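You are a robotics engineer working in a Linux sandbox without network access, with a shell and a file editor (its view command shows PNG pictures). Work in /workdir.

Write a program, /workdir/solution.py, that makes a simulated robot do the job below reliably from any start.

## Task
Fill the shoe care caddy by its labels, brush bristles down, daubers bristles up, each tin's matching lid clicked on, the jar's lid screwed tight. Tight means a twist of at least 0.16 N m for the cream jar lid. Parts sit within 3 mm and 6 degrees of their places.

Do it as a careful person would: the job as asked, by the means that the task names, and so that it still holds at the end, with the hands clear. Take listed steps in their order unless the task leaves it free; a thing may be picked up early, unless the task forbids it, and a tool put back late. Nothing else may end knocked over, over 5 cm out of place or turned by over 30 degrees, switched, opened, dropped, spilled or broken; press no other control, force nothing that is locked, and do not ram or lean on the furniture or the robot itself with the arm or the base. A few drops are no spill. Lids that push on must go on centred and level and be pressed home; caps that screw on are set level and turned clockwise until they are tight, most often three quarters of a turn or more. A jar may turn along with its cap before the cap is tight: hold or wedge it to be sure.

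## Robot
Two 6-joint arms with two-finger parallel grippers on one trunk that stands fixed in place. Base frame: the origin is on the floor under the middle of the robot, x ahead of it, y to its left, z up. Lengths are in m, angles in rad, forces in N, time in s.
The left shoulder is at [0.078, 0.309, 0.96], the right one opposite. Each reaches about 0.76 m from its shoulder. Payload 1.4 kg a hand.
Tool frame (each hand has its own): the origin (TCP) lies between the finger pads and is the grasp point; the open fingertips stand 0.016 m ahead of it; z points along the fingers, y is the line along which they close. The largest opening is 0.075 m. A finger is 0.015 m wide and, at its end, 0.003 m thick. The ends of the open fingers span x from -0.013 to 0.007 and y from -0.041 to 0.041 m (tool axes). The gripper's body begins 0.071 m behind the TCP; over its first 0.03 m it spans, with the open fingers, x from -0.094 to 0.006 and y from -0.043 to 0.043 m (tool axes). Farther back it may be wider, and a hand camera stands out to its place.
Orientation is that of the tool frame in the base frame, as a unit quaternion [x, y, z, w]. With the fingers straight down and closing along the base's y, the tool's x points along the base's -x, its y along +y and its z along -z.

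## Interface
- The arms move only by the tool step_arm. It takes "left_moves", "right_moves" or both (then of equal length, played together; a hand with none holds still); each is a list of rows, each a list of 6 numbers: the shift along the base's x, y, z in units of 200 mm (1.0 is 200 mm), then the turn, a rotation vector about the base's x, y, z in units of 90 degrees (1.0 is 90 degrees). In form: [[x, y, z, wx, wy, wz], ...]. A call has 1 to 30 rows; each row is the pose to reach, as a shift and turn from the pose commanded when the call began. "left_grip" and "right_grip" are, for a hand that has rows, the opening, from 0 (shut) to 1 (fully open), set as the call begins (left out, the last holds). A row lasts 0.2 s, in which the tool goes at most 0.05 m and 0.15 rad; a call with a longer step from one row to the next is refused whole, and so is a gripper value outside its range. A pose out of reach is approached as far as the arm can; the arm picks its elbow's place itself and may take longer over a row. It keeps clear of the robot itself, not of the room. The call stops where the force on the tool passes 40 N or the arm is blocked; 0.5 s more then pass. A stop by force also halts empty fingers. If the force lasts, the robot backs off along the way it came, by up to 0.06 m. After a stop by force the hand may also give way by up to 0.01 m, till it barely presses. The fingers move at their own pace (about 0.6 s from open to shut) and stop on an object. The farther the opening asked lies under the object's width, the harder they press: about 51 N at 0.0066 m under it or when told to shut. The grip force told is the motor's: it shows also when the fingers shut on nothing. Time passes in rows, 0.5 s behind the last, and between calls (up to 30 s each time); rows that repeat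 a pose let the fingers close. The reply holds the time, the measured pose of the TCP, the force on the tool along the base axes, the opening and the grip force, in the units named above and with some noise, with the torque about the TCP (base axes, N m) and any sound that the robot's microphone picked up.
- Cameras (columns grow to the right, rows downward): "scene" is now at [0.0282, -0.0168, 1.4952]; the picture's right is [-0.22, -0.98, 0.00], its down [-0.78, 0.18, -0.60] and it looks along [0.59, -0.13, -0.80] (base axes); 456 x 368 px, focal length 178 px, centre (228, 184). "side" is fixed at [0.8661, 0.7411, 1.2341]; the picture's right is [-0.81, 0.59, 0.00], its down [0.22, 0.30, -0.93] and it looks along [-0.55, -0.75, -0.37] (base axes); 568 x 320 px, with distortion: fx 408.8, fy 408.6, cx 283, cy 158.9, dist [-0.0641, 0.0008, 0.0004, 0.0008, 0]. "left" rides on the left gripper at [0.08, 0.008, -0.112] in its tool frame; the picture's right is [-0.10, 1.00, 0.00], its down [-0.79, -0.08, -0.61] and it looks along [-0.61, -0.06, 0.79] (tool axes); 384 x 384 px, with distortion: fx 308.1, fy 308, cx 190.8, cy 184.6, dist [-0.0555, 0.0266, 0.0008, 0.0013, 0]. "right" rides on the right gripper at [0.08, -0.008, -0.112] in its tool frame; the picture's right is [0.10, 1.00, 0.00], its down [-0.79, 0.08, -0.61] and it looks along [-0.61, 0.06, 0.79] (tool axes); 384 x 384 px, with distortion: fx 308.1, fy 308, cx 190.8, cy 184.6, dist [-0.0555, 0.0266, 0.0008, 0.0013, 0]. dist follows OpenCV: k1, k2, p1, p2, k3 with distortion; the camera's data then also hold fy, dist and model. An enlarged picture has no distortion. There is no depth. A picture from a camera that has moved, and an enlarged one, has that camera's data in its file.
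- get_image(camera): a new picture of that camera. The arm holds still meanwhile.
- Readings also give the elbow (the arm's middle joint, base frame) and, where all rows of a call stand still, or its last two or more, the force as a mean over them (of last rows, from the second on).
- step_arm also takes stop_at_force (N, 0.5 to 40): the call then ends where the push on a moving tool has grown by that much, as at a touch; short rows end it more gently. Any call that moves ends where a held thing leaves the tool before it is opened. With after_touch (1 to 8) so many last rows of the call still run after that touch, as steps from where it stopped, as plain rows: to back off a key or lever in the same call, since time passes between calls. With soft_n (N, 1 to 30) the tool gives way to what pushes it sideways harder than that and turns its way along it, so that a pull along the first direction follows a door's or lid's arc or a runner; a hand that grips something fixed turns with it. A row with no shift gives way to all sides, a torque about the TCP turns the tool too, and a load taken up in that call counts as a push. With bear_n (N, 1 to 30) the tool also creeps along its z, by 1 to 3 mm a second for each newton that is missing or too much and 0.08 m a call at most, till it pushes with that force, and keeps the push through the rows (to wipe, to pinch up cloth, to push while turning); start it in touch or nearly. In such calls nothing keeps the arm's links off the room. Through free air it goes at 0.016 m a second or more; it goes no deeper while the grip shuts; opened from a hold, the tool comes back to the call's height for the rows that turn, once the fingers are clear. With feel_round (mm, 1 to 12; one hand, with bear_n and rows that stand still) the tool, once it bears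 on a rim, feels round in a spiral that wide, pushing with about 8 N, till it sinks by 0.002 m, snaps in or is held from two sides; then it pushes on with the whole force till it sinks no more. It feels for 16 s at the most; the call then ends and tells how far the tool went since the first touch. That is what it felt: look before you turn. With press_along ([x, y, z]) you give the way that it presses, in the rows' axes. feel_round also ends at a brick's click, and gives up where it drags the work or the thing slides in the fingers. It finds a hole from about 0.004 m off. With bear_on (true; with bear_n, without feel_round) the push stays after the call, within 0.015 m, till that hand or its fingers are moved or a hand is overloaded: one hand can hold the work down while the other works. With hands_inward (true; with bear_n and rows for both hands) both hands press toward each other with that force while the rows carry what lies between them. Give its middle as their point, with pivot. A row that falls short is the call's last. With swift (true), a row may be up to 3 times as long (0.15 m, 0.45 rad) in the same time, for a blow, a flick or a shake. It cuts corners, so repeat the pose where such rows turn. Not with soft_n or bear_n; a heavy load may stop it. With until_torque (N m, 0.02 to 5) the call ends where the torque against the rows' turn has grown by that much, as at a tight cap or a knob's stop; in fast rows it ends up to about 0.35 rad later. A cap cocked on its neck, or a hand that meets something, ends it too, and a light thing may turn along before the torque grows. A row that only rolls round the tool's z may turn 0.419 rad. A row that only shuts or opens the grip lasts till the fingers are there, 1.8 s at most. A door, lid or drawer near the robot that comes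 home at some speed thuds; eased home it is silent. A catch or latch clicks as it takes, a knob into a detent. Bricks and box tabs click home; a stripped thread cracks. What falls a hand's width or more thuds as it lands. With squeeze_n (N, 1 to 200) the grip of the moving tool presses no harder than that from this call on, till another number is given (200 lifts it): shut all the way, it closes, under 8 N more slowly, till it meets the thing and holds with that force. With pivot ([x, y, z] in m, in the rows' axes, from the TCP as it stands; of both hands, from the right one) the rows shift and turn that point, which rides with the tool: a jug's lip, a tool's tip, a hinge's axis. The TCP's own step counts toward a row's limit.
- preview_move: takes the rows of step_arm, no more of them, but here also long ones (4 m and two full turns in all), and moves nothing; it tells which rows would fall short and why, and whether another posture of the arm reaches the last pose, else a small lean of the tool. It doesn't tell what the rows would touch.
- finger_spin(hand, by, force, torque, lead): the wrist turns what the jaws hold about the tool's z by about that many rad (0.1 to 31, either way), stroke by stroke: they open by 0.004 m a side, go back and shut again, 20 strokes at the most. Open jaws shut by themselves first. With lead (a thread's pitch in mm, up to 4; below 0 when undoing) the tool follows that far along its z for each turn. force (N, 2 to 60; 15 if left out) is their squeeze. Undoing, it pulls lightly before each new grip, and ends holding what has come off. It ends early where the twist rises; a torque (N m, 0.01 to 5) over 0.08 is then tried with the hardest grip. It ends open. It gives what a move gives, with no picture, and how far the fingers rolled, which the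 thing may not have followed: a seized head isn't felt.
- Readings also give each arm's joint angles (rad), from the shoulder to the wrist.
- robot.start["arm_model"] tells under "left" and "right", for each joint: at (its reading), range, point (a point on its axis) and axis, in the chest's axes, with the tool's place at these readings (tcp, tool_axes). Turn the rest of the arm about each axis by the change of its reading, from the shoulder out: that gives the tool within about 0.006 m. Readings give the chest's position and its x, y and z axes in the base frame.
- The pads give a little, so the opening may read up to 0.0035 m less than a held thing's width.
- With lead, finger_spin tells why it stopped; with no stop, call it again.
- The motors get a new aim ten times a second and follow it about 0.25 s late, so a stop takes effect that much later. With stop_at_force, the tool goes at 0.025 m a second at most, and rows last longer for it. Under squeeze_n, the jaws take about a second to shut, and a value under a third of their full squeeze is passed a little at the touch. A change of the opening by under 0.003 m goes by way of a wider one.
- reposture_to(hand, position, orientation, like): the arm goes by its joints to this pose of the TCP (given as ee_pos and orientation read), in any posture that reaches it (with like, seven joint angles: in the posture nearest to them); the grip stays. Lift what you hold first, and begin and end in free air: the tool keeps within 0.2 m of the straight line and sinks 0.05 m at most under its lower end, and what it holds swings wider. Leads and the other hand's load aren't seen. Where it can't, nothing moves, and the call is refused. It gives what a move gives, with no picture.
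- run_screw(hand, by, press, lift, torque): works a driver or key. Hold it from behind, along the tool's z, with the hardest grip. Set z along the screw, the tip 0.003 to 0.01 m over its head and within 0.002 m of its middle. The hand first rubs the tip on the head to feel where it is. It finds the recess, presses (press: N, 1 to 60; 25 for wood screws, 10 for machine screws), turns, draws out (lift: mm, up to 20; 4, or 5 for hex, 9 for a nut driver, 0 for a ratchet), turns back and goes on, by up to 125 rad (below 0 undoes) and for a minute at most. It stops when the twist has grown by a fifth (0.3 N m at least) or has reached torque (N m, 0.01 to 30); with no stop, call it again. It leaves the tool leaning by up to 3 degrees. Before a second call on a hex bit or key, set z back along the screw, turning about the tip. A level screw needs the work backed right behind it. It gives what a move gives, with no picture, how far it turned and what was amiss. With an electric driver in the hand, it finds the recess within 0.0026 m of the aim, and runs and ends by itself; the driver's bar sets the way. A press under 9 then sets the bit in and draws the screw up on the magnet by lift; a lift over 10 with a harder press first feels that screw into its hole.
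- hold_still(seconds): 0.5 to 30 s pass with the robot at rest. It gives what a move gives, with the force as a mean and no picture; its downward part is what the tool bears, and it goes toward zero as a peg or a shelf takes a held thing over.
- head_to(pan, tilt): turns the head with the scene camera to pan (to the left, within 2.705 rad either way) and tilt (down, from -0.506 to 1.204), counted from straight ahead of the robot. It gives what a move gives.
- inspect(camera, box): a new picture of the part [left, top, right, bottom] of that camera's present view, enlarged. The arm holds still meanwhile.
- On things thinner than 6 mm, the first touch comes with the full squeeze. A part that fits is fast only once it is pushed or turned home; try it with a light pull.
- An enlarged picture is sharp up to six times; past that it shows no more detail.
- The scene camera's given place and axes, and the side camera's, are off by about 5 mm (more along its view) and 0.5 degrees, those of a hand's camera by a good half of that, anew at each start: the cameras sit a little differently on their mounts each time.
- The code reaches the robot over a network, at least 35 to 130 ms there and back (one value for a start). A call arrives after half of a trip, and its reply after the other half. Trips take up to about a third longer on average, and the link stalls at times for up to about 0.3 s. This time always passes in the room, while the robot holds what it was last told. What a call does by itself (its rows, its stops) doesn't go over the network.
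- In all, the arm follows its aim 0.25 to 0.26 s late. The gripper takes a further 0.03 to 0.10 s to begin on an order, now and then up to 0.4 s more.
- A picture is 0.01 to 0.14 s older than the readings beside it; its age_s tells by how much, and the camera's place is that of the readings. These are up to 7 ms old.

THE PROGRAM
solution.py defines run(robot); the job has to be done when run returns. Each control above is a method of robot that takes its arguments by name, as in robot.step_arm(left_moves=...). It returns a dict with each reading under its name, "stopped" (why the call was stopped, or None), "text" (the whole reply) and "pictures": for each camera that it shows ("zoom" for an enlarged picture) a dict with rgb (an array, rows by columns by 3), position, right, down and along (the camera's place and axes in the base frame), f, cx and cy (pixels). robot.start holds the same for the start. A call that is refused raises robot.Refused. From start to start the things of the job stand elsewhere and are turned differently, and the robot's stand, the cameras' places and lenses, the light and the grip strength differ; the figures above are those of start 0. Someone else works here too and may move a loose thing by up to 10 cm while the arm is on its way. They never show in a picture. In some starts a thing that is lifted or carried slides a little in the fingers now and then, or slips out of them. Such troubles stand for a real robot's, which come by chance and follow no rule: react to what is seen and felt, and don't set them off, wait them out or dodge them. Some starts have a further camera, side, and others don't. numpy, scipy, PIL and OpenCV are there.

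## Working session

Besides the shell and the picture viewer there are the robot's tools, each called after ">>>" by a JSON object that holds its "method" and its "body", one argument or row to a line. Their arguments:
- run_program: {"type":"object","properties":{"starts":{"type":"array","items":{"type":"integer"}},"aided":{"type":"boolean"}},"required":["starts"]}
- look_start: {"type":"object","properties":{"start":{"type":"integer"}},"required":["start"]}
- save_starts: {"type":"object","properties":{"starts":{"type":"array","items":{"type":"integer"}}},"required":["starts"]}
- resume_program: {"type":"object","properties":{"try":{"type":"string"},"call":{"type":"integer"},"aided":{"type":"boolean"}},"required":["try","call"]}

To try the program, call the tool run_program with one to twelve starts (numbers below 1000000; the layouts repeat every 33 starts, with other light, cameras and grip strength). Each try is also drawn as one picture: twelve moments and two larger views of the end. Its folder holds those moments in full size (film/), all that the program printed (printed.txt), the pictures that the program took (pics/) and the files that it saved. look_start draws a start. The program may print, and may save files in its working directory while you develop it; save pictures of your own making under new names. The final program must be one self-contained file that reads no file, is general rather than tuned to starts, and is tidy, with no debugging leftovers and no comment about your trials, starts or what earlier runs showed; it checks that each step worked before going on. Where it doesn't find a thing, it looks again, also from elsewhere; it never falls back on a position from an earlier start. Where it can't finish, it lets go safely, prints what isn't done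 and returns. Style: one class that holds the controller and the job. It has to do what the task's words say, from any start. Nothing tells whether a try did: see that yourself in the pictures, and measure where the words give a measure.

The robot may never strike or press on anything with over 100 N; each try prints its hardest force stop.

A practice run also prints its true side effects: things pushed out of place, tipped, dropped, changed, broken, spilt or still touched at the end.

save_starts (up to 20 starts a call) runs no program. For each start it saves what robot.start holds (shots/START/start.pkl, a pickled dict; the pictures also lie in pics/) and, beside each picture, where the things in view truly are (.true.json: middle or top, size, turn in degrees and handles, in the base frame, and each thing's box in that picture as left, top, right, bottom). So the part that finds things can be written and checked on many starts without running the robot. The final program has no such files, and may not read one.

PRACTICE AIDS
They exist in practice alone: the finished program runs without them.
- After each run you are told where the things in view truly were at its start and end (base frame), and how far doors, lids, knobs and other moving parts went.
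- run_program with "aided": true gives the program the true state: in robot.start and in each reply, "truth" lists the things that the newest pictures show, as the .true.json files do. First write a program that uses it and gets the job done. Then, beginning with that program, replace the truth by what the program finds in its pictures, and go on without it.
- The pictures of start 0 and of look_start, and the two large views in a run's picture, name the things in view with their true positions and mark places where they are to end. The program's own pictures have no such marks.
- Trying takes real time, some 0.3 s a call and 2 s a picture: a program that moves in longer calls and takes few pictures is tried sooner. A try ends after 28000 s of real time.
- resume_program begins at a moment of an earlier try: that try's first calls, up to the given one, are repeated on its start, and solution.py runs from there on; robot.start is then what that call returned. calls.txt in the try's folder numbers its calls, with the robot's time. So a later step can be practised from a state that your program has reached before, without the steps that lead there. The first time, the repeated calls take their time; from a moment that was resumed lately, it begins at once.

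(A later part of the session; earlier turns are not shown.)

```bash
cd /workdir; cat src/a_head.py src/a_head2.py
```

```text
"""Fills the shoe care caddy by its labels and closes the tins and the jar.

All poses are 4 x 4 matrices in the caddy's frame: origin on the work board under the
caddy's middle, x away from the robot, y to its left, z up. Tables are in millimetres.
"""
from types import SimpleNamespace as Record

import cv2
import numpy as np
from scipy.spatial.transform import Rotation

MM = 0.001
DEG = np.pi / 180
X, Y, Z = np.eye(3)


# ---------------------------------------------------------------- geometry

def pose(shift=(0, 0, 0), turn=(0, 0, 0)):
    """Poses from shifts and rotation vectors, singly or in stacks."""
    shift, turn = np.broadcast_arrays(np.asarray(shift, float), np.asarray(turn, float))
    T = np.zeros(shift.shape[:-1] + (4, 4))
    T[..., :3, :3] = Rotation.from_rotvec(turn.reshape(-1, 3).copy()).as_matrix().reshape(T[..., :3, :3].shape)
    T[..., :3, 3] = shift
    T[..., 3, 3] = 1
    return T


def spin(axis, angle):
    return pose(turn=np.asarray(angle, float)[..., None] * axis)


def inv(T):
    out = T.copy()
    out[..., :3, :3] = np.swapaxes(T[..., :3, :3], -1, -2)
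    out[..., :3, 3] = -np.einsum('...ji,...j->...i', T[..., :3, :3], T[..., :3, 3])
    return out


def apply(T, points):
    """Carries (n, 3) points by a pose or a stack of poses."""
    return points @ np.swapaxes(T[..., :3, :3], -1, -2) + T[..., None, :3, 3]


def gap(A, B):
    """Shift and rotation vector that lead from pose A to pose B."""
    R = B[..., :3, :3] @ np.swapaxes(A[..., :3, :3], -1, -2)
    turn = Rotation.from_matrix(R.reshape(-1, 3, 3)).as_rotvec().reshape(R.shape[:-1])
    return np.concatenate([B[..., :3, 3] - A[..., :3, 3], turn], -1)


def moved(T, step):
    """The pose after a shift and a turn about its own origin; undoes gap."""
    step = np.asarray(step, float)
    out = pose(turn=step[..., 3:]) @ T
    out[..., :3, 3] = T[..., :3, 3] + step[..., :3]
    return out


def raised(T, height):
    return pose(np.asarray(height, float)[..., None] * Z) @ T


def frame(origin, *axes):
    """The pose whose axes come nearest to the given ones."""
    u, _, vt = np.linalg.svd(np.column_stack(axes))
    T = pose(origin)
    T[:3, :3] = u @ vt
    return T


def norm(v):
    return np.linalg.norm(v, axis=-1)


def unit(v):
    return v / (norm(v)[..., None] + 1e-12)


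def alike(A, B, shift, turn):
    """Whether two poses differ by less than this shift and this turn."""
    step = gap(A, B)
    return bool(norm(step[:3]) < shift and norm(step[3:]) < turn)


def slope(T):
    """Angle between a pose's z and the vertical."""
    return np.arccos(np.clip(T[..., 2, 2], -1, 1))


def box_distance(points, boxes):
    """Signed distance to the nearest of some boxes (x0, x1, y0, y1, z0, z1)."""
    best = np.full(points.shape[:-1], np.inf)
    for box in boxes:
        d = np.maximum(box[::2] - points, points - box[1::2])
        best = np.minimum(best, norm(np.maximum(d, 0)) + np.minimum(d.max(-1), 0))
    return best


# ---------------------------------------------------------------- outlines and shapes

def contour(corners, paints, closed=True, spacing=4.0, normal=Z):
    """Edge points along a polygon; its inside lies to the left, seen against the normal."""
    corners = np.array(corners, float)
    ends = np.roll(corners, -1, 0) if closed else corners[1:]
    points, tangents = [], []
    for a, b in zip(corners, ends):
        n = max(1, round(norm(b - a) / spacing))
        points += [a + (b - a) * (k + 0.5) / n for k in range(n)]
        tangents += [unit(b - a)] * n
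    return Record(points=np.array(points) * MM, tangents=np.array(tangents), outward=np.cross(tangents, normal),
                  paints=np.tile([PAINTS.index(p) for p in paints], (len(points), 1)))


def rectangle(x0, x1, y0, y1, z):
    return [(x0, y0, z), (x1, y0, z), (x1, y1, z), (x0, y1, z)]


def circle(x, y, z, radius, n=32):
    radius /= np.cos(np.pi / n)
    return [(x + radius * np.cos(a), y + radius * np.sin(a), z) for a in np.arange(n) * 2 * np.pi / n]


def joined(records):
    return Record(**{key: np.concatenate([vars(r)[key] for r in records]) for key in vars(records[0])})


def picked(record, index):
    return Record(**{key: value[index] for key, value in vars(record).items()})


def carried(T, edges):
    R = T[:3, :3].T
    return Record(points=apply(T, edges.points), tangents=edges.tangents @ R, outward=edges.outward @ R,
                  paints=edges.paints)


def loft(profile, core=(0, 0)):
    """A solid whose profile (radius, height, paint from there on) is swept round a rectangular core."""
    r, z = np.array([row[:2] for row in profile], float).T * MM
    paints = np.array([PAINTS.index(row[2]) for row in profile[:-1]])
    core = np.array(core) * MM
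    if core.any():
        anchors, angles = [], []
        corners = core * [(1, 1), (-1, 1), (-1, -1), (1, -1)]
        for k, (a, b) in enumerate(zip(corners, np.roll(corners, -1, 0))):
            n = round(norm(b - a) / 0.004)
            anchors += [a] * 5 + [a + (b - a) * (i + 0.5) / n for i in range(n)]
            angles += list(k + np.linspace(0, 1, 5)) + [k + 1] * n
        anchors, angles = np.array(anchors), np.array(angles) * np.pi / 2
    else:
        n = 56 if r.max() > 0.015 else 28
        anchors, angles = np.zeros((n, 2)), np.arange(n) * 2 * np.pi / n
    radial = np.column_stack([np.cos(angles), np.sin(angles), 0 * angles])
    anchors = np.column_stack([anchors, 0 * angles]) * (r > 0)[:, None, None]
    points = anchors + r[:, None, None] * radial + z[:, None, None] * Z
    dr, dz = unit(np.column_stack([np.diff(r), np.diff(z)])).T
    normals = dz[:, None, None] * radial - dr[:, None, None] * Z

    step = np.roll(points, -1, 1) - points
    area = norm(np.cross(points[1:] - points[:-1], step[1:] + step[:-1])).ravel()
    draw = np.searchsorted(np.cumsum(area), (np.arange(400) + 0.5) / 400 * area.sum())
    i, j = np.unravel_index(draw, normals.shape[:2])
    t = 0.1 + 0.8 * (np.arange(400) * 0.618 % 1)[:, None]
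    t = np.where(r[i, None] == 0, np.sqrt(t), np.where(r[i + 1, None] == 0, 1 - np.sqrt(t), t))
    skin = Record(points=points[i, j] * (1 - t) + points[i + 1, j] * t, normals=normals[i, j], paints=paints[i])

    convex = dr[:-1] * dz[1:] - dz[:-1] * dr[1:] > 1e-3
    slabs = [(min(r[k], r[k + 1]), z[k], z[k + 1]) for k in range(len(dz)) if z[k + 1] - z[k] > 0.9 * MM]
    return Record(points=points, normals=normals, tangents=np.cross(Z, radial), paints=paints, convex=convex,
                  skin=skin, hull=points[1:-1][convex][:, ::2].reshape(-1, 3), slabs=slabs, core=core,
                  half=core + r.max(), height=z.max(), round=not core.any())


def shape_distance(shape, T, points):
    """Signed distance from points to a lofted solid at pose T."""
    p = (points - T[:3, 3]) @ T[:3, :3]
    over = abs(p[..., :2]) - shape.core
    reach = norm(np.maximum(over, 0)) + np.minimum(over.max(-1), 0)
    best = np.full(reach.shape, np.inf)
    for radius, low, high in shape.slabs:
        a, b = reach - radius, np.maximum(low - p[..., 2], p[..., 2] - high)
        best = np.minimum(best, np.hypot(np.maximum(a, 0), np.maximum(b, 0)) + np.minimum(np.maximum(a, b), 0))
    return best


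def outline(shape, T, eye):
    """The silhouette and the paint borders that a lofted solid shows to an eye."""
    P, N, paints = shape.points, shape.normals, shape.paints
    facing = (N * (apply(inv(T), eye[None]) - P[:-1])).sum(-1)
    below, above = facing[:-1] > 0, facing[1:] > 0
    i, j = np.nonzero((below != above) & shape.convex[:, None])
    found = [Record(points=P[i + 1, j], tangents=shape.tangents[j], outward=N[i, j] + N[i + 1, j],
                    paints=np.column_stack([paints[i + above[i, j]], 0 * i]))]
    i, j = np.nonzero(below & above & (paints[:-1] != paints[1:])[:, None])
    found.append(Record(points=P[i + 1, j], tangents=shape.tangents[j], outward=unit(P[i + 2, j] - P[i + 1, j]),
                        paints=np.column_stack([paints[i], paints[i + 1]])))
    for i, j in zip(*np.nonzero(facing * np.roll(facing, -1, 1) < 0)):
        k = (j + 1) % P.shape[1]
        t = facing[i, j] / (facing[i, j] - facing[i, k])
        a, b = P[i:i + 2, j] * (1 - t) + P[i:i + 2, k] * t
        n = int(norm(b - a) / 0.0025)
        if n:
            found.append(Record(points=a + (b - a) * (np.arange(n)[:, None] + 0.5) / n,
                                tangents=np.tile(unit(b - a), (n, 1)), outward=np.tile(N[i, j], (n, 1)),
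                                paints=np.tile([paints[i], 0], (n, 1))))
    edges = joined(found)
    return carried(T, picked(edges, edges.paints[:, 0] > 0))


# ---------------------------------------------------------------- the robot

JOINT_LOW = np.array([-2.58, -1.536, 0.42, -1.536, 0.035, -2.059]) + 0.04
JOINT_HIGH = np.array([2.58, 2.059, 3.054, 1.536, 3.107, 2.059]) - 0.04
JOINT_MIDDLE = np.array([0.3, 0.6, 1.3, 0.9, np.pi / 2, 0])
# With these joint angles the hand is beside the robot, out of the head camera's view of the table.
PARKED = np.array([-1.0, -0.15, 1.7, 1.35, np.pi / 2, 0])
UPPER_ARM, FOREARM, FOREARM_RISE = 0.264, 0.245, 0.06
TRUNK = np.array([(-0.3, 0.182, -0.44, 0.44, 0.8, 0.928), (0.0, 0.12, 0.24, 0.36, 0.8, 1.02),
                  (0.0, 0.12, -0.36, -0.24, 0.8, 1.02), (-0.06, 0.06, -0.06, 0.06, 0.8, 1.6)])
FINGERS_DOWN = spin(Y, np.pi)
FULL_OPENING = 75.2 * MM
# How far into the margins below a grasp may go when there is no other, and how far one stroke turns a cap.
GRAZE = 5 * MM
STROKE = 150 * DEG
# The push (N) that keeps the jar from turning in its pocket, and the twist (N m) beyond the wrist's drag that is tight.
JAR_PRESS = 30.0
TIGHT_TWIST = 0.21

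# How far a joint sags from its aim, how far the aim must lead it against friction, and half its gear's play.
SAG = np.array([0, 0.2, 0.2, 0.05, 0, 0]) * DEG
FRICTION_LEAD = np.array([0.35, 1.2, 0.7, 0.55, 0.65, 0.55]) * DEG
PLAY = 0.2 * DEG
STIFFNESS = np.array([80, 85, 95, 25, 13, 10])
# A one-row kick moves a joint by a share of what it exceeds a threshold by, with some scatter.
KICK_THRESHOLD = np.array([0.8, 2.0, 1.6, 0.85, 1.25, 1.1]) * DEG
KICK_SHARE = np.array([0.35, 0.5, 0.65, 0.55, 0.5, 0.4])
KICK_SCATTER = np.array([0.08, 0.08, 0.12, 0.05, 0.03, 0.05]) * DEG
JOINT_CHOICES = np.arange(1, 64)[:, None] >> np.arange(6) & 1

# An arm's errors: joint zeros, joint gains, gear play, the arm's stand, and a rest that holds only nearby.
ERROR_MEAN = np.r_[np.zeros(12), np.array([0.2, 0.08, 0.05, 0.12, 0.12, 0.2]) * DEG, np.zeros(12)]
ERROR_SPREAD = np.r_[np.array([1.0, 1.0, 1.2, 2.5, 2.5, 2.5]) * DEG, [0.003, 0.005, 0.005, 0.012, 0.012, 0.004],
                     [0.08 * DEG] * 6, [10 * MM] * 3, [0.8 * DEG] * 3, [0.7 * MM] * 3, [0.18 * DEG] * 3]

# The finger's silhouette in the hand camera: tool x, distance outside the pad, tool z.
FINGER_OUTLINE = [(7, 23.4, -54.2), (7, 6.7, -14.3), (7, 1.8, 12.8), (4.8, 0, 15.1), (-8, 0, 14.1), (-40.5, 0, -33.3)]
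NIP = np.array([-0.5, 0, 11]) * MM

# Balls (x, y, z, radius) round a shut finger and round the gripper's body, each with a margin.
FINGER_BALLS = np.array([(x, thick / 2, z, thick / 2 + margin) for z, thick, margin, back in (
    (14, 2.5, 1.2, -7), (10, 3, 1.5, -9), (6, 3.7, 1.8, -12), (2, 4.5, 2, -15), (-2.5, 5.5, 2, -18), (-7, 6.7, 2, -21),
    (-12, 8.3, 2.5, -24.5), (-17, 10, 2.5, -28), (-23, 12, 3, -32), (-30, 14, 3, -38), (-38, 17, 3, -44),
    (-47, 21, 3, -50), (-58, 25, 3, -59)) for x in np.linspace(back, 7 - thick / 2, 3)]
    + [(x, y, z, 9) for x, z, thick in ((-47, -34, 14), (-59, -40, 16), (-70, -46, 19), (-81, -52, 22), (-91, -57, 26),
                                        (-89, -68, 26), (-74, -64, 26)) for y in sorted({7, thick - 7})]) * MM
BODY_BALLS = np.array([(x, y, -82, 16) for x in (-85, -58, -30, -3) for y in (-34, 0, 34)]
                      + [(-44, 0, -118, 35), (-44, 0, -155, 35), (10, 0, -122, 12), (34, 0, -119, 11),
                         (56, 0, -116, 11), (80, 0, -112, 21)]) * MM
WRIST_BALLS = np.array([(0, 0, 0, 45), (35, 0, 55, 40), (74, 0, 0, 38), (74, 0, 55, 38)]) * MM
FOREARM_BALLS = np.array([(120, 0, 60, 40), (185, 0, 60, 40)]) * MM


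def links(side, q):
    """Shoulder, elbow, wrist, hand and tool of an arm, from its stand, for joint angles or stacks of them."""
    shoulder = spin(Z, -side * q[..., 0]) @ pose(0.02 * X, q[..., 1:2] * Y)
    elbow = shoulder @ pose(UPPER_ARM * Z, (q[..., 2:3] - np.pi / 2) * Y)
    wrist = elbow @ pose(FOREARM * X + FOREARM_RISE * Z, q[..., 3:4] * Y)
    hand = wrist @ pose(0.074 * X, side * (q[..., 4:5] - np.pi / 2) * Z)
    tool = hand @ spin(X, -side * q[..., 5]) @ pose((0.1663, 0, -0.044), np.pi / 2 * Y)
    return shoulder, elbow, wrist, hand, tool


def joints(side, tool):
    """Joint angles for tool poses given from the arm's stand; NaN where out of reach."""
    hand = tool[..., :3, 3] - 0.044 * tool[..., :3, 0] - 0.1663 * tool[..., :3, 2]
    azimuth = np.arctan2(hand[..., 1], hand[..., 0])
    M = spin(Z, -azimuth) @ tool @ spin(Y, -np.pi / 2)
    pitch = np.arctan2(-M[..., 2, 0], M[..., 0, 0])
    out = norm(hand[..., :2]) - 0.02 - 0.074 * np.cos(pitch)
    up = hand[..., 2] + 0.074 * np.sin(pitch)
    forearm = np.hypot(FOREARM, FOREARM_RISE)
    cosine = (out ** 2 + up ** 2 - UPPER_ARM ** 2 - forearm ** 2) / (2 * UPPER_ARM * forearm)
    bend = np.arccos(np.where(abs(cosine) <= 1, cosine, np.nan))
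    lean = np.arctan2(out, up) - np.arctan2(forearm * np.sin(bend), UPPER_ARM + forearm * np.cos(bend))
    elbow = bend + np.arctan2(FOREARM_RISE, FOREARM)
    return np.stack([-side * azimuth, lean, elbow, pitch - lean - elbow + np.pi / 2,
                     np.pi / 2 + side * np.arcsin(np.clip(M[..., 1, 0], -1, 1)),
                     -side * np.arctan2(-M[..., 1, 2], M[..., 1, 1])], -1)


def jacobian(side, q, hold):
    """How a frame on the tool shifts and turns with each joint, in the stand's axes."""
    frames = links(side, q + np.vstack([np.zeros(6), 1e-5 * np.eye(6)]))[-1] @ hold
    return gap(frames[0], frames[1:]).T / 1e-5


def burden(q):
    """By what factor each joint's friction grows with the weight that it carries."""
    elbow, wrist, hand = (norm(link[..., :2, 3]) for link in links(1, q)[1:4])
    factor = np.ones(q.shape)
    factor[..., 1] = 0.15 + elbow + wrist + hand
    factor[..., 3] += abs(hand - wrist) / 0.074
    return factor


def joint_room(q):
    """The least distance of any joint from its limits; negative when out of reach."""
    return np.nan_to_num(np.minimum(q - JOINT_LOW, JOINT_HIGH - q).min(-1), nan=-1.0)
```

```bash
cd /workdir; cat src/b_tables.py src/c_aaa.py
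```

```text
# ---------------------------------------------------------------- the work station

# Each paint's colour, lit from above once the board is balanced to its own, and the shades it takes in shadow and gloss.
COLOURS = {
    'any': ((128, 128, 128), 0.0, 9.0),
    'board': ((137, 158, 125), 0.4, 1.5),
    'rim': ((200, 170, 120), 0.4, 1.5),
    'wood': ((140, 88, 54), 0.3, 1.6),
    'pocket': ((100, 60, 38), 0.2, 2.0),
    'paper': ((240, 235, 215), 0.4, 1.3),
    'metal': ((175, 178, 168), 0.4, 1.6),
    'black': ((42, 42, 41), 0.1, 1.7),
    'black wax': ((64, 64, 61), 0.3, 2.0),
    'hair': ((46, 36, 25), 0.15, 1.8),
    'brown': ((130, 78, 43), 0.3, 1.5),
    'brown wax': ((88, 58, 42), 0.3, 1.7),
    'red': ((163, 35, 29), 0.3, 1.5),
    'red wax': ((125, 47, 44), 0.3, 1.6),
    'green': ((68, 114, 87), 0.25, 1.5),
    'china': ((215, 215, 203), 0.45, 1.4),
    'cream': ((245, 238, 198), 0.45, 1.3),
    'beech': ((185, 143, 85), 0.35, 1.4),
    'yellow': ((236, 203, 112), 0.35, 1.3),
}
# An upright face is darker, and the board's light shifts its hue.
SIDE_SHADE, SIDE_HUE = 0.6, np.array([-0.08, -0.13])
PAINTS = list(COLOURS)
TYPICAL, DARKEST, BRIGHTEST = (np.array([c[k] for c in COLOURS.values()], float) for k in range(3))
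# Bare metal mirrors its surroundings, so its colour tells little.
TRUST = np.array([0.3 if paint == 'metal' else 1.0 for paint in PAINTS])

BOARD_HEIGHT = 0.76
TABLE = np.array([-190, 600, -800, 800, -50, -11]) * MM
BOARD = np.array([-152.5, 112.5, -410, 410, -11, 0]) * MM
STANDS = [(10, 190), (-55, 190)]
FIXTURES = np.array([(-94, 94, -153, 153, 0, 8), (-91, 8, -150, 150, 0, 21), (8, 91, -150, 150, 0, 27),
                     (8, 91, -150, -48, 0, 42)] + [(x - 16, x + 16, y - 16, y + 16, 0, 25) for x, y in STANDS]) * MM
GROUND = np.vstack([TABLE, BOARD, FIXTURES])
# The holes in the caddy and the stands: x, y, half length, half width, the radius round that, floor.
HOLES = np.array([(-36.5, y, 0, 0, radius, 10) for y, radius in ((111, 27), (37, 27), (-37, 27), (-111, 23.4))]
                 + [(63.8, 82.4, 20, 61, 0, 10), (63.9, -21, 13.6, 18.7, 0, 10), (65.5, -73.8, 0, 0, 7.5, 10),
                    (65.5, -123.8, 0, 0, 7.5, 10)] + [(x, y, 0, 0, 7.5, 0) for x, y in STANDS]) * MM
# The shoe rack, its spare shelf, the shoes and the spray bottle stand behind the board, and a wall to its right.
KEEP_OUT = np.array([(177, 450, -58, 202, -11, 6), (177, 450, -58, 202, 128, 156), (205, 450, -58, 202, 0, 190),
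                     (118, 450, 222, 500, -11, 7), (132, 450, -345, -185, -11, 122), (195, 450, -380, -58, -11, 160),
                     (250, 450, -380, -58, -11, 260), (158, 265, -450, -378, -11, 240),
                     (-300, 600, -900, -645, -760, 900)]) * MM
UNDER_SHELF = np.array([122, 450, -110, 250, -20, 130]) * MM
# By how many degrees the fingers may meet a part askew, to turn it as they close, where no square grasp will do.
ASKEW = {'brush': (4, 7, 10, 13), 'block': (11, 22, 33), 'lid': (8,), 'cap': (8,)}
# How much better a picture must fit a part that lies on its side or upside down, than one that stands.
ODDNESS = {'tin': (0, 0.3, 0.3), 'lid': (0, 0.3, 0.3), 'cap': (0, 0.3, 0.3), 'jar': (0, 0, 0.2),
           'brush': (0, 0.15, 0.15), 'dauber': (0, 0.25, 0.3), 'block': (0, 0.05, 0.05)}
REST_SPOTS = np.array([(-60, -230, 0), (-60, 270, 0), (-100, -310, 0), (-100, 320, 0), (-127, -60, 0), (-127, 60, 0),
                       (20, -220, 0), (20, 290, 0)] + [(-127, y, 0) for y in (-240, -180, -120, 0, 120, 180, 240)]) * MM
WORK_AREA = np.array([-190, 175, -530, 540, -11, 60]) * MM

LABELS = joined([contour(rectangle(*label), ('paper', 'wood'), spacing=5.0) for label in (
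    [(-86.8, -69.6, y - 28.15, y + 28.15, 22.5) for y in (111, 37, -37, -111)]
    + [(17.2, 34.5, 54.4, 110.6, 27.9), (17.2, 34.5, -44.2, 2.1, 27.9),
       (17.2, 34.5, -97.3, -50.9, 42.9), (17.2, 34.5, -147.3, -100.9, 42.9)])])
LANDMARKS = joined(
    [LABELS,
     contour(rectangle(-145.7, -131.6, -50.1, 50.1, 0.5), ('paper', 'board'), spacing=6.0),
     contour(rectangle(-148.8, 108.8, -406.3, 406.3, 0.3), ('board', 'rim'), spacing=7.0)]
    + [contour(rim, ('pocket', 'wood'), spacing=6.0) for rim in (
        [circle(-36.5, y, 21, 26.9) for y in (111, 37, -37)]
        + [circle(-36.5, -111, 21, 23.3), circle(65.5, -73.8, 42, 7.4, 14), circle(65.5, -123.8, 42, 7.4, 14),
           rectangle(43.7, 83.9, 21.5, 143.3, 27), rectangle(50.3, 77.5, -39.6, -2.4, 27)])])


def tin_shape(paint):
    return loft([(0, 0, paint), (24.9, 0, paint), (26, 1.1, paint), (26, 12.3, paint), (26.6, 12.8, paint),
                 (26.6, 14.2, paint), (25.3, 14.7, 'metal'), (25.3, 25.6, 'metal'), (24.8, 26.2, 'metal'),
                 (24, 26.9, f'{paint} wax'), (0, 26.9, paint)])


def lid_shape(paint, radius, height):
    return loft([(0, 0, paint), (radius, 0, paint), (radius - 0.4, height - 0.8, paint), (0, height, paint)])


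def dauber_shape(paint):
    return loft([(0, 0, 'beech'), (6, 0, 'beech'), (7, 1, 'beech'), (7, 66.3, 'beech'), (12.4, 74, 'beech'),
                 (12.4, 81.3, 'beech'), (11.6, 82.2, 'beech'), (10.3, 82.4, paint), (10.8, 97.4, paint), (0, 98, paint)])


JAR = loft([(0, 0, 'china'), (20.4, 0, 'china'), (22.6, 2.3, 'china'), (22.6, 16.1, 'green'), (22.6, 35.8, 'china'),
            (22.6, 38.4, 'china'), (21.6, 40.1, 'china'), (19.4, 40.8, 'china'), (19.4, 51.2, 'china'),
            (18.9, 52, 'china'), (18.2, 52, 'cream'), (0, 52, 'cream')])
BRUSH = loft([(0, 0, 'any'), (0.01, 0, 'any'), (0.01, 4, 'hair'), (0.01, 21.8, 'beech'), (2.2, 22.4, 'beech'),
              (3.8, 24, 'beech'), (4.4, 26.2, 'beech'), (4.4, 32.6, 'beech'), (3.8, 34.8, 'beech'),
              (2.2, 36.4, 'beech'), (0.01, 37, 'beech'), (0, 37, 'beech')], core=(55.6, 14.6))
BLOCK = loft([(r, z, 'yellow') for r, z in ((0, 0), (0.01, 0), (1, 0.27), (1.73, 1), (2, 2), (2, 32), (1.73, 33),
                                            (1, 33.73), (0.01, 34), (0, 34))], core=(15.9, 10.8))

# The block's faces, the printed one first, each with x along its longer side.
BLOCK_FACES = pose(17 * MM * Z) @ np.array(
    [pose(turn=turn * np.pi / 2) @ pose(half * MM * Z) for turn, half in (
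        (0 * Y, 17), (2 * Y, 17), (Y, 18), (-Y, 18), (X, 13), (-X, 13))])


def grasps_of(shape, nips):
    """Tool poses on a solid that put the nip at these (x, height, depth), pitched all round; with their costs."""
    sides = np.pi / 2 * np.array([0 * Z] if shape.round or shape.half[0] > 0.03 else [0 * Z, Z, X, -X])
    table = [(pose(np.array([x, 0, height]) * MM, side) @ spin(Y, pitch) @ FINGERS_DOWN
              @ pose(-NIP + depth * MM * Z), 0.15 * rank + 0.2 * side.any())
             for rank, (x, height, depth) in enumerate(nips) for side in sides for pitch in np.arange(-36, 36) * 5 * DEG
             if not side[0] or abs(height * MM - shape.height / 2) < 0.1 * MM]
    tools, costs = (np.array(column) for column in zip(*table))
    palm = np.vstack([BODY_BALLS, [(x * MM, 0, -0.06, 0.008) for x in range(-60, 10, 10)]])
    free = (shape_distance(shape, np.eye(4), apply(tools, palm[:, :3])) > palm[:, 3]).all(1)
    return Record(tools=tools[free], costs=costs[free],
                  widths=abs(tools[free, :3, 1]) @ np.r_[2 * shape.half, shape.height])


def part(name, kind, shape, nips, slot=None, depth=0, on=None):
    """A thing to stow, which goes so deep into its slot (x, y, rim) or onto another part."""
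    seat = pose((np.array(slot) - depth * Z) * MM, np.pi / 2 * Z) if slot else None
    grasps = grasps_of(shape, nips)
    return Record(name=name, kind=kind, shape=shape, grasps=grasps, seat=seat, depth=depth * MM, on=on,
                  lift=0.03 if kind == 'dauber' else 0.015, pose=None, last=None, before=None, picked=False,
                  placed=False, done=False, moves=0, failures=0, doubts=0, penalty=np.zeros((2, len(grasps.costs))))


def all_parts():
    """The parts in the order in which they least hinder one another."""
    block_nips = [(0, 17, 1), (0, 23, 0), (0, 28, 0), (0, 17, -6), (0, 17, -11)]
    parts = [part('suede block', 'block', BLOCK, block_nips, (63.9, -21, 27), 16.8),
             part('brush', 'brush', BRUSH, [(0, 27, 0), (0, 30, 0), (20, 28, 0), (-20, 28, 0)], (63.8, 82.4, 27), 16.8)]
    lid_nips = [(0, 9.5, 0), (0, 11, 0)]
    for paint, y in (('black', 111), ('brown', 37), ('red', -37)):
        tin = part(f'{paint} tin', 'tin', tin_shape(paint), [(0, 20.5, 0)], (-36.5, y, 21), 10.7)
        parts += [tin, part(f'{paint} lid', 'lid', lid_shape(paint, 28.4, 15), lid_nips, depth=11.7, on=tin)]
    jar = part('cream jar', 'jar', JAR, [(0, 24, 4), (0, 29, 0)], (-36.5, -111, 21), 10.7)
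    return parts + [
        jar, part('jar lid', 'cap', lid_shape('green', 23.3, 16), lid_nips, depth=12.5, on=jar),
        part('black dauber', 'dauber', dauber_shape('black'), [(0, 76, 4)], (65.5, -73.8, 42), 32),
        part('white dauber', 'dauber', dauber_shape('china'), [(0, 76, 4)], (65.5, -123.8, 42), 32)]


def ground_height(points):
    height = np.full(points.shape[:-1], TABLE[5])
    for box in GROUND[1:]:
        over = ((points[..., :2] > box[0:4:2]) & (points[..., :2] < box[1:4:2])).all(-1)
        height = np.where(over, np.maximum(height, box[5]), height)
    return height


def ground_distance(points):
    """Signed distance to the table, the board, the rack's foot and the caddy with its holes."""
    over = abs(points[..., None, :2] - HOLES[:, :2]) - HOLES[:, 2:4]
    sideways = norm(np.maximum(over, 0)) + np.minimum(over.max(-1), 0) - HOLES[:, 4]
    in_hole = np.minimum(-sideways, points[..., 2:] - HOLES[:, 5]).max(-1)
    return np.maximum(box_distance(points, [*GROUND, KEEP_OUT[0]]), in_hole)


def way_up(T):
    """Straight up, but slanting toward the robot where the rack's shelf hangs over."""
    return Z - X * (box_distance(T[..., :3, 3], [UNDER_SHELF]) < 0)[..., None]


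def levelled(shape, T):
    """The pose turned about the solid's middle till the face that is most nearly down lies level."""
    up = T[2, :3]
    faces = [Z * np.sign(up[2])] + ([unit(up * (1, 1, 0))] if shape.round else [X * np.sign(up[0]), Y * np.sign(up[1])])
    face = T[:3, :3] @ max(faces, key=lambda face: face @ up)
    centre = middle(shape, T)
    return pose(centre, unit(np.cross(face, Z)) * np.arccos(min(face[2], 1))) @ pose(-centre) @ T


def resting(shape, T):
    """The nearby pose in which a solid lies flat on what is under its middle."""
    centre, level = middle(shape, T), levelled(shape, T)
    sagging = spin(np.cross(Z, level[:3, 2]), np.arange(-6, 7) * DEG * (abs(level[2, 2]) < 0.5))
    flat = pose(centre) @ sagging @ pose(-centre) @ level
    flat = raised(flat, ground_height(centre) - apply(flat, shape.hull)[..., 2].min(1))
    return flat[middle(shape, flat)[:, 2].argmin()]


def tippings(shape, T, on_caddy):
    """Poses in which a solid is tipped over an edge or a corner of the board that is near, or any way on the caddy."""
    centre, level = middle(shape, T), levelled(shape, T)
    over = np.maximum(BOARD[0:4:2] - centre[:2], centre[:2] - BOARD[1:4:2])
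    ways = [np.sign(centre[k]) * (X, Y)[k] for k in (0, 1) if -0.012 < over[k] < shape.half.max() + 0.015]
    ways += [unit(sum(ways))] if len(ways) == 2 else []
    tips = [angle * way for way in ways for angle in (13, 25)] + [20 * way for way in (X, Y, -X, -Y) if on_caddy]
    return [pose(centre, np.cross(Z, tip) * DEG) @ pose(-centre) @ level for tip in tips]


def lookalikes(part, T):
    """Other attitudes in which the part looks much the same: the block rolled, a lying jar or a lid turned over."""
    over = part.kind == 'jar' and abs(T[2, 2]) < 0.5 or part.on is not None and T[2, 2] < 0
    quarters = (1, 2, 3) if part.kind == 'block' else (2,) if over else ()
    half = part.shape.height / 2 * Z
    return [T @ pose(half, k * np.pi / 2 * Y) @ pose(-half) for k in quarters]


def contacts(shape, T, others):
    """Points all over a solid, and how far each is from the ground and from the other solids."""
    points = apply(T, np.vstack([shape.hull[::2], shape.skin.points[::2]]))
    return points, np.min([ground_distance(points)] + [
        shape_distance(other, place, points) for other, place in others
        if norm(middle(other, place) - middle(shape, T)).min() < 0.13], 0)


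def wobble(shape, T, others):
    """How far a solid is from lying firmly: the widest gap to a support, on any side of its middle."""
    points, gaps = contacts(shape, T, others)
    sides = (points - middle(shape, T)) @ spin(Z, np.arange(8) * 45 * DEG)[:, :3, 0].T > -2 * MM
    return np.where(sides, abs(gaps)[:, None], np.inf).min(0).max()


def resting_turns(shape):
    """The ways a solid can rest, each in several yaws and about its middle: upright, on a side, upside down."""
    half_turn = spin(Z, np.arange(12) * 15 * DEG)
    full_turn = spin(Z, np.arange(16) * 22.5 * DEG)
    upright = half_turn[:1] if shape.round else half_turn
    sides = [spin(X, np.pi / 2)] + ([spin(Y, np.pi / 2)] if not shape.round and shape.half[0] < shape.height else [])
    lying = np.concatenate([full_turn @ side for side in sides])
    return [turns @ pose(-shape.height / 2 * Z) for turns in (upright, lying, upright @ spin(X, np.pi))]


def middle(shape, T):
    return T[..., :3, 3] + T[..., :3, 2] * shape.height / 2


def symmetries(shape):
    """Turns about its own axis that leave a solid as it was."""
    return spin(Z, np.arange(0, 360, 15 if shape.round else 180) * DEG)


def turned_like(shape, T, other):
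    """The pose T, turned about the solid's own axis to come nearest to the other pose."""
    turn = (inv(T) @ other)[:3, :3]
    angle = np.arctan2(turn[1, 0] - turn[0, 1], turn[0, 0] + turn[1, 1])
    return T @ spin(Z, angle if shape.round else np.pi * round(angle / np.pi))


def leanings(angles, axis, height):
    """No tilt, and tilts to both sides by some degrees, about an axis through a solid at some height."""
    angles = np.r_[0, angles, np.negative(angles)] * DEG
    return pose(height * Z, angles[:, None] * axis) @ pose(-height * Z), abs(angles)


class CaddyJob:
    """The robot's controller and the job that it does."""

    def __init__(self, robot):
        self.robot = robot
        self.random = np.random.default_rng(0)
        self.parts = all_parts()
        self.arms = [self.new_arm('left', 1), self.new_arm('right', -1)]
        self.base = np.eye(4)
        self.scene = None
        self.reply = robot.start
        self.sounds = ''
        self.searches = 0

    def solids(self, *without):
        """Shape and pose of each part whose place is known."""
        return [(p.shape, p.pose) for p in self.parts if p.pose is not None and not any(p is w for w in without)]
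```

```bash
cd /workdir; cat src/g_job.py
```

```text
    # ------------------------------------------------------------ handling

    def face(self, arm, spot, height, pitch=0, roll=0):
        """Brings the hand to some height, with its camera on the spot or as near to that as the arm reaches."""
        stand = (self.base @ arm.stand)[:3, 3]
        heading = np.arctan2(spot[1] - stand[1], spot[0] - stand[0])
        turn = spin(Z, heading + roll * DEG) @ spin(Y, pitch * DEG) @ FINGERS_DOWN
        sight = turn[:3, :3] @ (Z - 0.4 * X)
        aims = np.linspace(spot, stand * (1, 1, 0), 30)
        options = self.motors_for(arm, pose(aims + sight * height / sight[2]) @ turn)
        options = options[joint_room(options) > 0.1]
        options = options[self.clearance(arm, options, FULL_OPENING) > 0.018]
        return len(options) > 0 and self.travel(arm, options[0], FULL_OPENING)

    def calibrate_arm(self, arm):
        """Shows the caddy and the board to the hand camera, to learn the arm's errors and the camera's mount."""
        mounted = False
        for x, y, height, pitch, roll in ((-30, 50, 170, 0, 0), (-30, 50, 130, -10, 45), (-30, 50, 130, 10, -45),
                                          (-30, 50, 100, -25, 0), (-60, 200, 170, -10, 0), (70, 380, 130, -10, 0),
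                                          (-110, 380, 130, 0, 0), (-110, 380, 110, 20, -50)):
            if self.face(arm, np.array([x, y * arm.side, 0]) * MM, height * MM, pitch, roll):
                view = self.hand_view(arm)
                mounted = mounted or self.fit_mount(arm, [view]).support > 0.2
                self.calibrate(arm, view)

    def look(self, arm):
        """A picture through the hand camera that also refines the arm's calibration."""
        if arm.held:
            arm.held.pose = self.tool_at(arm) @ arm.hold
        view = self.hand_view(arm)
        self.calibrate(arm, view)
        return view

    def withdraw(self, arm, part):
        self.glide(arm, self.straight(arm, self.backed(self.tool_at(arm), part.shape, part.pose), 0.008))

    def found_as_planned(self, move):
        """Looks at the part from close by; tells whether it lies as the move expects."""
        part = move.part
        view, others = self.look(move.arm), self.solids(part)
        fit = self.located(view, part, move.start, 4, others)
        unmoved = self.judged(view, part, move.start, (2, 2, 1.5, 1, 1, 1.5), others)
        if not alike(fit.pose, move.start, 0.012, 12 * DEG) and unmoved.merit > fit.merit - 0.25:
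            fit = unmoved
        confirmed = fit.support > 0.5 and alike(fit.pose, move.start, 0.006, 8 * DEG)
        hidden = part.doubts and unmoved.count <= 12
        if fit.merit < 1.0 - 0.3 * part.doubts and not (confirmed or hidden):
            part.pose = None
            part.doubts += 1
            self.shun(move)
            return False
        part.pose = fit.pose if fit.merit > 0.6 else move.start
        return alike(part.pose, move.start, 0.015, 14 * DEG)

    @staticmethod
    def shun(move):
        """Makes this grasp and those like it dearer for this arm."""
        part = move.part
        part.penalty[move.index] += 0.7 * (norm(gap(part.grasps.tools, move.grasp)[:, 3:]) < 12 * DEG)

    def pick(self, move):
        """Grasps the part from just above it; tells whether the hand holds it."""
        arm, part = move.arm, move.part
        nip = part.pose @ move.lean @ move.grasp @ pose(NIP)
        to_plan = gap(part.pose, move.start) * (0, 0, 0, 1, 1, 1)
        tools = moved(nip, np.linspace(0, 1, 4)[:, None] * to_plan * min(1, 5 * DEG / (norm(to_plan) + 1e-9))) @ pose(-NIP)
        tool = tools[np.argmax(np.minimum(joint_room(self.motors_for(arm, tools)), 0.05))]
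        if not self.reaches(arm, tool):
            return False
        self.settle(arm, self.backed(tool, part.shape, part.pose) @ pose(NIP), (3, 8, 4, 4))
        self.glide(arm, self.straight(arm, raised(tool, 2 * MM)))
        if self.settle(arm, tool @ pose(NIP), (1.2, 1.2, 1.5, 1.5)) < 3:
            self.grip(arm, 0, rows=6)
            if move.width - 0.013 < arm.opening < move.width + 0.004:
                hold = inv(self.tool_at(arm)) @ part.pose
                across = Y - hold[1, 2] * hold[:3, 2] if part.shape.round else hold[:3, :3] @ move.grasp[:3, 1]
                centre = middle(part.shape, hold)
                arm.held = part
                arm.hold = arm.taken = pose(centre * (1, 0, 1), np.cross(across, Y)) @ pose(-centre) @ hold
                return True
            self.grip(arm, move.opening)
        self.withdraw(arm, part)
        return False

    def holding(self, arm):
        """Tells whether the fingers still hold their part, and notes it as lost if they do not."""
        if arm.held:
            self.call('hold_still', seconds=0.6)
            if arm.opening < 2 * arm.held.shape.half.min() - 0.014:
                arm.held.pose, arm.held = None, None
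        return arm.held is not None

    def look_at_hold(self, arm):
        """Measures how the part lies in the fingers: as it was taken, unless the picture shows that it slid."""
        part = arm.held
        view = self.look(arm)
        tool = view.hand.tool
        pitch = 0.25 if part.shape.height < 0.02 else 1.2
        fit, slid = (self.fit_shape([view], part.shape, tool @ arm.taken, sigma, tool @ pose(NIP), self.solids(part))
                     for sigma in ((1.5, 1, 1.5, 0.4, pitch, 1), (6, 1, 6, 0.6, 7, 1.5)))
        if slid.support > fit.support + 0.08:
            fit, arm.taken = slid, inv(tool) @ slid.pose
        arm.hold, part.pose = inv(tool) @ fit.pose, fit.pose
        return fit

    def as_held(self, arm, goal):
        """The goal for the held part, turned about its axis as the part is now."""
        return turned_like(arm.held.shape, goal, self.tool_at(arm) @ arm.hold)

    def height_over(self, arm, goal):
        return (self.tool_at(arm) @ arm.hold)[2, 3] - goal[2, 3]

    def rise(self, arm, height):
        tool = self.tool_at(arm)
        self.glide(arm, self.straight(arm, pose(height * way_up(tool)) @ tool), rest=1)

    def lower(self, arm, goal):
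        """Lowers the held part in steps till it rests on something; tells how far above the goal that is."""
        height = self.height_over(arm, goal)
        while True:
            aim = height - 9 * MM if height > 12 * MM else -6 * MM
            self.glide(arm, self.straight(arm, raised(self.as_held(arm, goal), aim) @ inv(arm.hold), 0.005), free=False)
            before, height = height, self.height_over(arm, goal)
            if aim < 0 or height > before - 3 * MM:
                return height

    def enter(self, arm, mouth):
        """Lines the held part up by sight over the mouth of a hole and swings it in by the shoulder alone."""
        swing = self.base[:3, :3] @ jacobian(arm.side, arm.q, arm.hold)[:3, 1]
        along = swing / swing[2]
        tolerance = (0.45, 2.8, 1.5, 20 if arm.held.shape.round else 0.025 / arm.held.shape.half[0])
        for _ in range(4):
            hover = pose(4.5 * MM * along) @ self.as_held(arm, mouth)
            self.settle(arm, hover, tolerance, arm.hold, along)
            if not self.holding(arm):
                return False
            self.look_at_hold(arm)
            if self.settle(arm, hover, tolerance, arm.hold, along, tries=0) < 1.6:
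                break
        if self.settle(arm, hover, tolerance, arm.hold, along) > 5:
            return False
        stroke = np.eye(6)[1] * (self.height_over(arm, mouth) + 6 * MM) / -swing[2]
        self.glide(arm, arm.q + np.linspace(0, 1, 4)[1:, None] * stroke, free=False)
        if self.height_over(arm, mouth) > -1.5 * MM:
            self.step(arm, [[0] * 6] * 3, bear_n=9, feel_round=4, press_along=[0, 0, -1])
            self.reset_aim(arm)
        return self.height_over(arm, mouth) < -1.5 * MM

    def put(self, arm, goals, costs, first, depth):
        """Sets the held part down at one of the goals, so deep in a hole; costs(grasps) rates them for a grasp."""
        goal, offsets, shunned = first, [0, 1.8, -1.8, 0, 3.4, -3.4], np.zeros(len(goals))
        part, allowed = arm.held, max(0.4 * depth, depth - 0.013) if depth else 0.009
        for _ in range(6):
            rated = costs(Record(tools=inv(arm.hold)[None], widths=np.array([arm.opening])))[:, 0] + shunned
            if not np.isfinite(rated).any():
                break
            if goal is None or rated[goal] > rated.min() + 1.5:
                goal = rated.argmin()
            above = self.motors_for(arm, raised(goals[goal], depth + 0.016) @ inv(arm.hold))
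            arrived = self.travel(arm, above)
            shunned[goal] += 2 * (not arrived)
            if not self.holding(arm):
                break
            before = arm.hold
            self.look_at_hold(arm)
            if not arrived or norm(gap(before, arm.hold) / np.repeat([5 * MM, 5 * DEG], 3)) > 1:
                continue
            if not depth:
                self.settle(arm, raised(goals[goal], 0.006), (2, 3, 1.5, 3), arm.hold)
            sight = unit((part.pose[:3, 3] - (self.tool_at(arm) @ arm.mount)[:3, 3]) * (1, 1, 0))
            if not depth or self.enter(arm, pose(offsets.pop(0) * MM * sight + depth * Z) @ goals[goal]):
                short = self.lower(arm, goals[goal])
                if self.holding(arm) and short < allowed:
                    return goals[goal]
                if not depth:
                    shunned[goal] = np.inf
                elif part.kind in ('tin', 'jar'):
                    allowed = depth - 0.003
            if 'snap' in self.sounds and self.holding(arm):
                return goals[goal]
            if not self.holding(arm):
                break
            self.rise(arm, depth + 0.012 - self.height_over(arm, goals[goal]))
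        return None

    def put_down(self, arm, goals, tipping=0.0):
        """Sets the held part down for a new grasp, at the best of these poses."""
        part = arm.held
        return self.put(arm, goals, lambda grasps: self.grasp_costs(arm, part, grasps, goals, 0.01, part.lift)
                        + np.reshape(tipping, (-1, 1)), None, 0.025 if part.kind == 'dauber' else 0.0)

    def release(self, arm):
        """Takes the load off the arm, opens the fingers as far as there is room and draws them clear of the part."""
        part = arm.held
        self.run_rows(arm, [arm.q] * 2)
        openings = arm.opening + np.array([0.015, 0.011, 0.007])
        room = self.clearance(arm, np.tile(arm.q, (3, 1)), openings, (part, part.on))
        part.pose, arm.held = self.tool_at(arm) @ arm.hold, None
        self.grip(arm, openings[np.argmax(room > 0)] if room.max() > 0 else openings[-1])
        self.withdraw(arm, part)

    def press(self, arm, seat, force, turns=(0,)):
        """Bears down on the held lid, centred and level, while it turns clockwise through these angles."""
        return self.bear(arm, raised(seat, self.height_over(arm, seat)) @ spin(Z, -np.array(turns)), force)

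    def click_on(self, arm, seat):
        """Presses the held lid home; tells whether it has clicked."""
        for force in (10, 16, 22, 28):
            self.press(arm, self.as_held(arm, seat), force)
            if 'snap' in self.sounds and force > 10:
                return True
        return False

    def regrip(self, arm, seat):
        """Lets go of the cap, turns the hand back to where a stroke begins, and grasps the cap again."""
        self.run_rows(arm, [arm.q] * 2)
        width, start = arm.opening, raised(seat, self.height_over(arm, seat))
        self.grip(arm, width + 0.022)
        self.glide(arm, self.motors_for(arm, start @ spin(Z, np.linspace(-STROKE, 0, 21)[1:]) @ inv(arm.hold)))
        self.settle(arm, start, (0.6, 0.8, 0.8, 4), arm.hold)
        self.grip(arm, 0, rows=6)
        return abs(arm.opening - width) < 0.003

    def screw_on(self, arm, seat):
        """Turns the held cap in strokes, pressing the jar fast in its pocket; tells whether the twist shows it tight."""
        force, most, twists = 8.0, 1.5 * JAR_PRESS, []
        for stroke in range(7):
            if stroke:
                if not self.regrip(arm, seat):
                    return False
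                force = min(JAR_PRESS, most)
                self.press(arm, seat, 0.45 * force)
                self.press(arm, seat, 0.8 * force)
            for turns in np.linspace(0, STROKE, 31)[1:].reshape(-1, 3):
                if not self.press(arm, seat, force, turns):
                    most = max(0.9 * force, 0.8 * JAR_PRESS)
                    force = min(force, most)
                    continue
                twists.append(arm.moment[2])
                if stroke and len(twists) > 2 and np.median(twists[-3:]) - arm.drag > TIGHT_TWIST:
                    return True
                if stroke:
                    force = np.clip(force + 0.6 * (JAR_PRESS - arm.force[2]), 20, most)
            if not stroke and twists:
                arm.drag = min(arm.drag, np.median(twists))
        return False

    # ------------------------------------------------------------ the job

    def park(self):
        """Takes both hands aside; high over the table while it is not known where every part lies."""
        for arm in self.arms:
            if norm(arm.q - PARKED) > 0.15:
                if any(part.pose is None for part in self.parts):
                    self.follow(arm, self.lifted(arm, arm.q, 0.12))
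                self.follow(arm, PARKED)

    def next_move(self):
        """The next move: for the first part that is free to go and easy to move, else for the easiest."""
        moves = []
        for part in sorted(self.parts, key=lambda part: part.failures // 2):
            if part.done or part.pose is None or part.moves >= 12 or not (part.on is None or part.on.done):
                continue
            body = apply(self.seat_of(part), part.shape.skin.points)
            if all(shape_distance(shape, T, body).min() > -2 * MM for shape, T in self.solids(part, part.on)):
                move = self.plan(part)
                if move and (move.cost < 4 or part.kind == 'block'):
                    return move
                moves += [move] if move else []
        return min(moves, key=lambda move: move.cost, default=None)

    def carry(self, move):
        """Takes the held part to the move's goal, and closes the tin or jar with it; tells whether that worked."""
        arm, part, goal = move.arm, move.part, move.goal
        self.sounds = ''
        if move.start is not goal:
            self.rise(arm, part.lift)
            if not move.home:
                return self.put_down(arm, goal[None]) is not None
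            seats = self.seats(part)
            goal = self.put(arm, seats, lambda grasps: self.home_costs(arm, part, grasps),
                            norm(gap(seats, goal)).argmin(), part.depth)
            if goal is None:
                return False
        if part.on is None:
            return True
        closed = (self.click_on if part.kind == 'lid' else self.screw_on)(arm, goal)
        self.release(arm)
        return closed

    def set_aside(self, arm, start):
        """Sets the held part down at a free place, or where it came from, or else right below the hand."""
        part = arm.held
        goals, tipping = self.drops(part, self.rest_stations(part)[:, None] @ symmetries(part.shape))
        if len(goals) and self.put_down(arm, goals.reshape(-1, 4, 4), np.tile(tipping, len(goals))) is not None:
            return
        if self.holding(arm) and self.put_down(arm, start[None]) is None and self.holding(arm):
            self.lower_here(arm)

    def lower_here(self, arm):
        here = self.tool_at(arm) @ arm.hold
        self.lower(arm, raised(here, TABLE[5] - apply(here, arm.held.shape.hull)[:, 2].min()))

    def perform(self, move):
        """Makes one move, checks by sight where it has left the part, and shuns the grasp if it has failed."""
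        arm, part = move.arm, move.part
        part.moves += 1
        self.reset_aim(arm)
        tool = move.start @ move.lean @ move.grasp
        worked = self.travel(arm, self.motors_for(arm, self.backed(tool, part.shape, move.start)), move.opening)
        if worked and not self.found_as_planned(move):
            return
        if worked and self.pick(move):
            start, part.picked, part.before, part.doubts = part.pose, True, self.scene.view, 0
            worked = self.carry(move)
            if not worked and self.holding(arm):
                self.set_aside(arm, start)
            if self.holding(arm):
                self.release(arm)
            part.placed = worked and move.home
            if part.kind == 'lid' and 'snap' in self.sounds:
                part.placed, part.pose = True, self.seat_of(part)
            elif part.pose is not None:
                fit = self.located(self.look(arm), part, part.pose, 3, self.solids(part))
                part.pose = fit.pose if fit.merit > 0.6 else None
            self.take_stock(part)
            worked = part.done if move.home else worked
        else:
            worked = False
        if not worked:
            part.failures += 1
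            self.shun(move)

    def free_hands(self):
        """Brings the arms to rest after a move has broken off, and sets down what they hold."""
        for arm in self.arms:
            self.reset_aim(arm)
            if self.holding(arm):
                self.lower_here(arm)
                self.release(arm)

    def get_ready(self):
        """Finds the caddy and the parts and calibrates the arms; tells whether the caddy is there."""
        for arm in self.arms:
            self.glide(arm, np.linspace(arm.q, PARKED, 16)[1:])
        if not self.find_caddy():
            return False
        self.survey()
        for arm in self.arms:
            self.calibrate_arm(arm)
        return True

    def stow_all(self):
        """Makes one move after another, with a survey after each, and searches for parts that are missing."""
        while True:
            move = self.next_move()
            if move:
                self.perform(move)
            elif self.searches < 3 and any(part.pose is None for part in self.parts):
                self.searches += 1
                self.search()
                continue
            else:
                return
            self.survey()

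    def work(self):
        """Does the whole job, takes it up anew where a call is refused, and prints what is not done."""
        ready = False
        for attempt in range(5):
            try:
                if attempt:
                    self.free_hands()
                if ready:
                    self.survey()
                ready = ready or self.get_ready()
                if ready:
                    self.stow_all()
                    self.park()
                    break
            except (self.robot.Refused, ValueError, IndexError) as error:
                print(f'A step broke off: {error}')
        left = [part.name for part in self.parts if not part.done]
        print(f'Not done: {", ".join(left)}.' if left else 'The caddy is filled and all lids are on.')


def run(robot):
    CaddyJob(robot).work()
```

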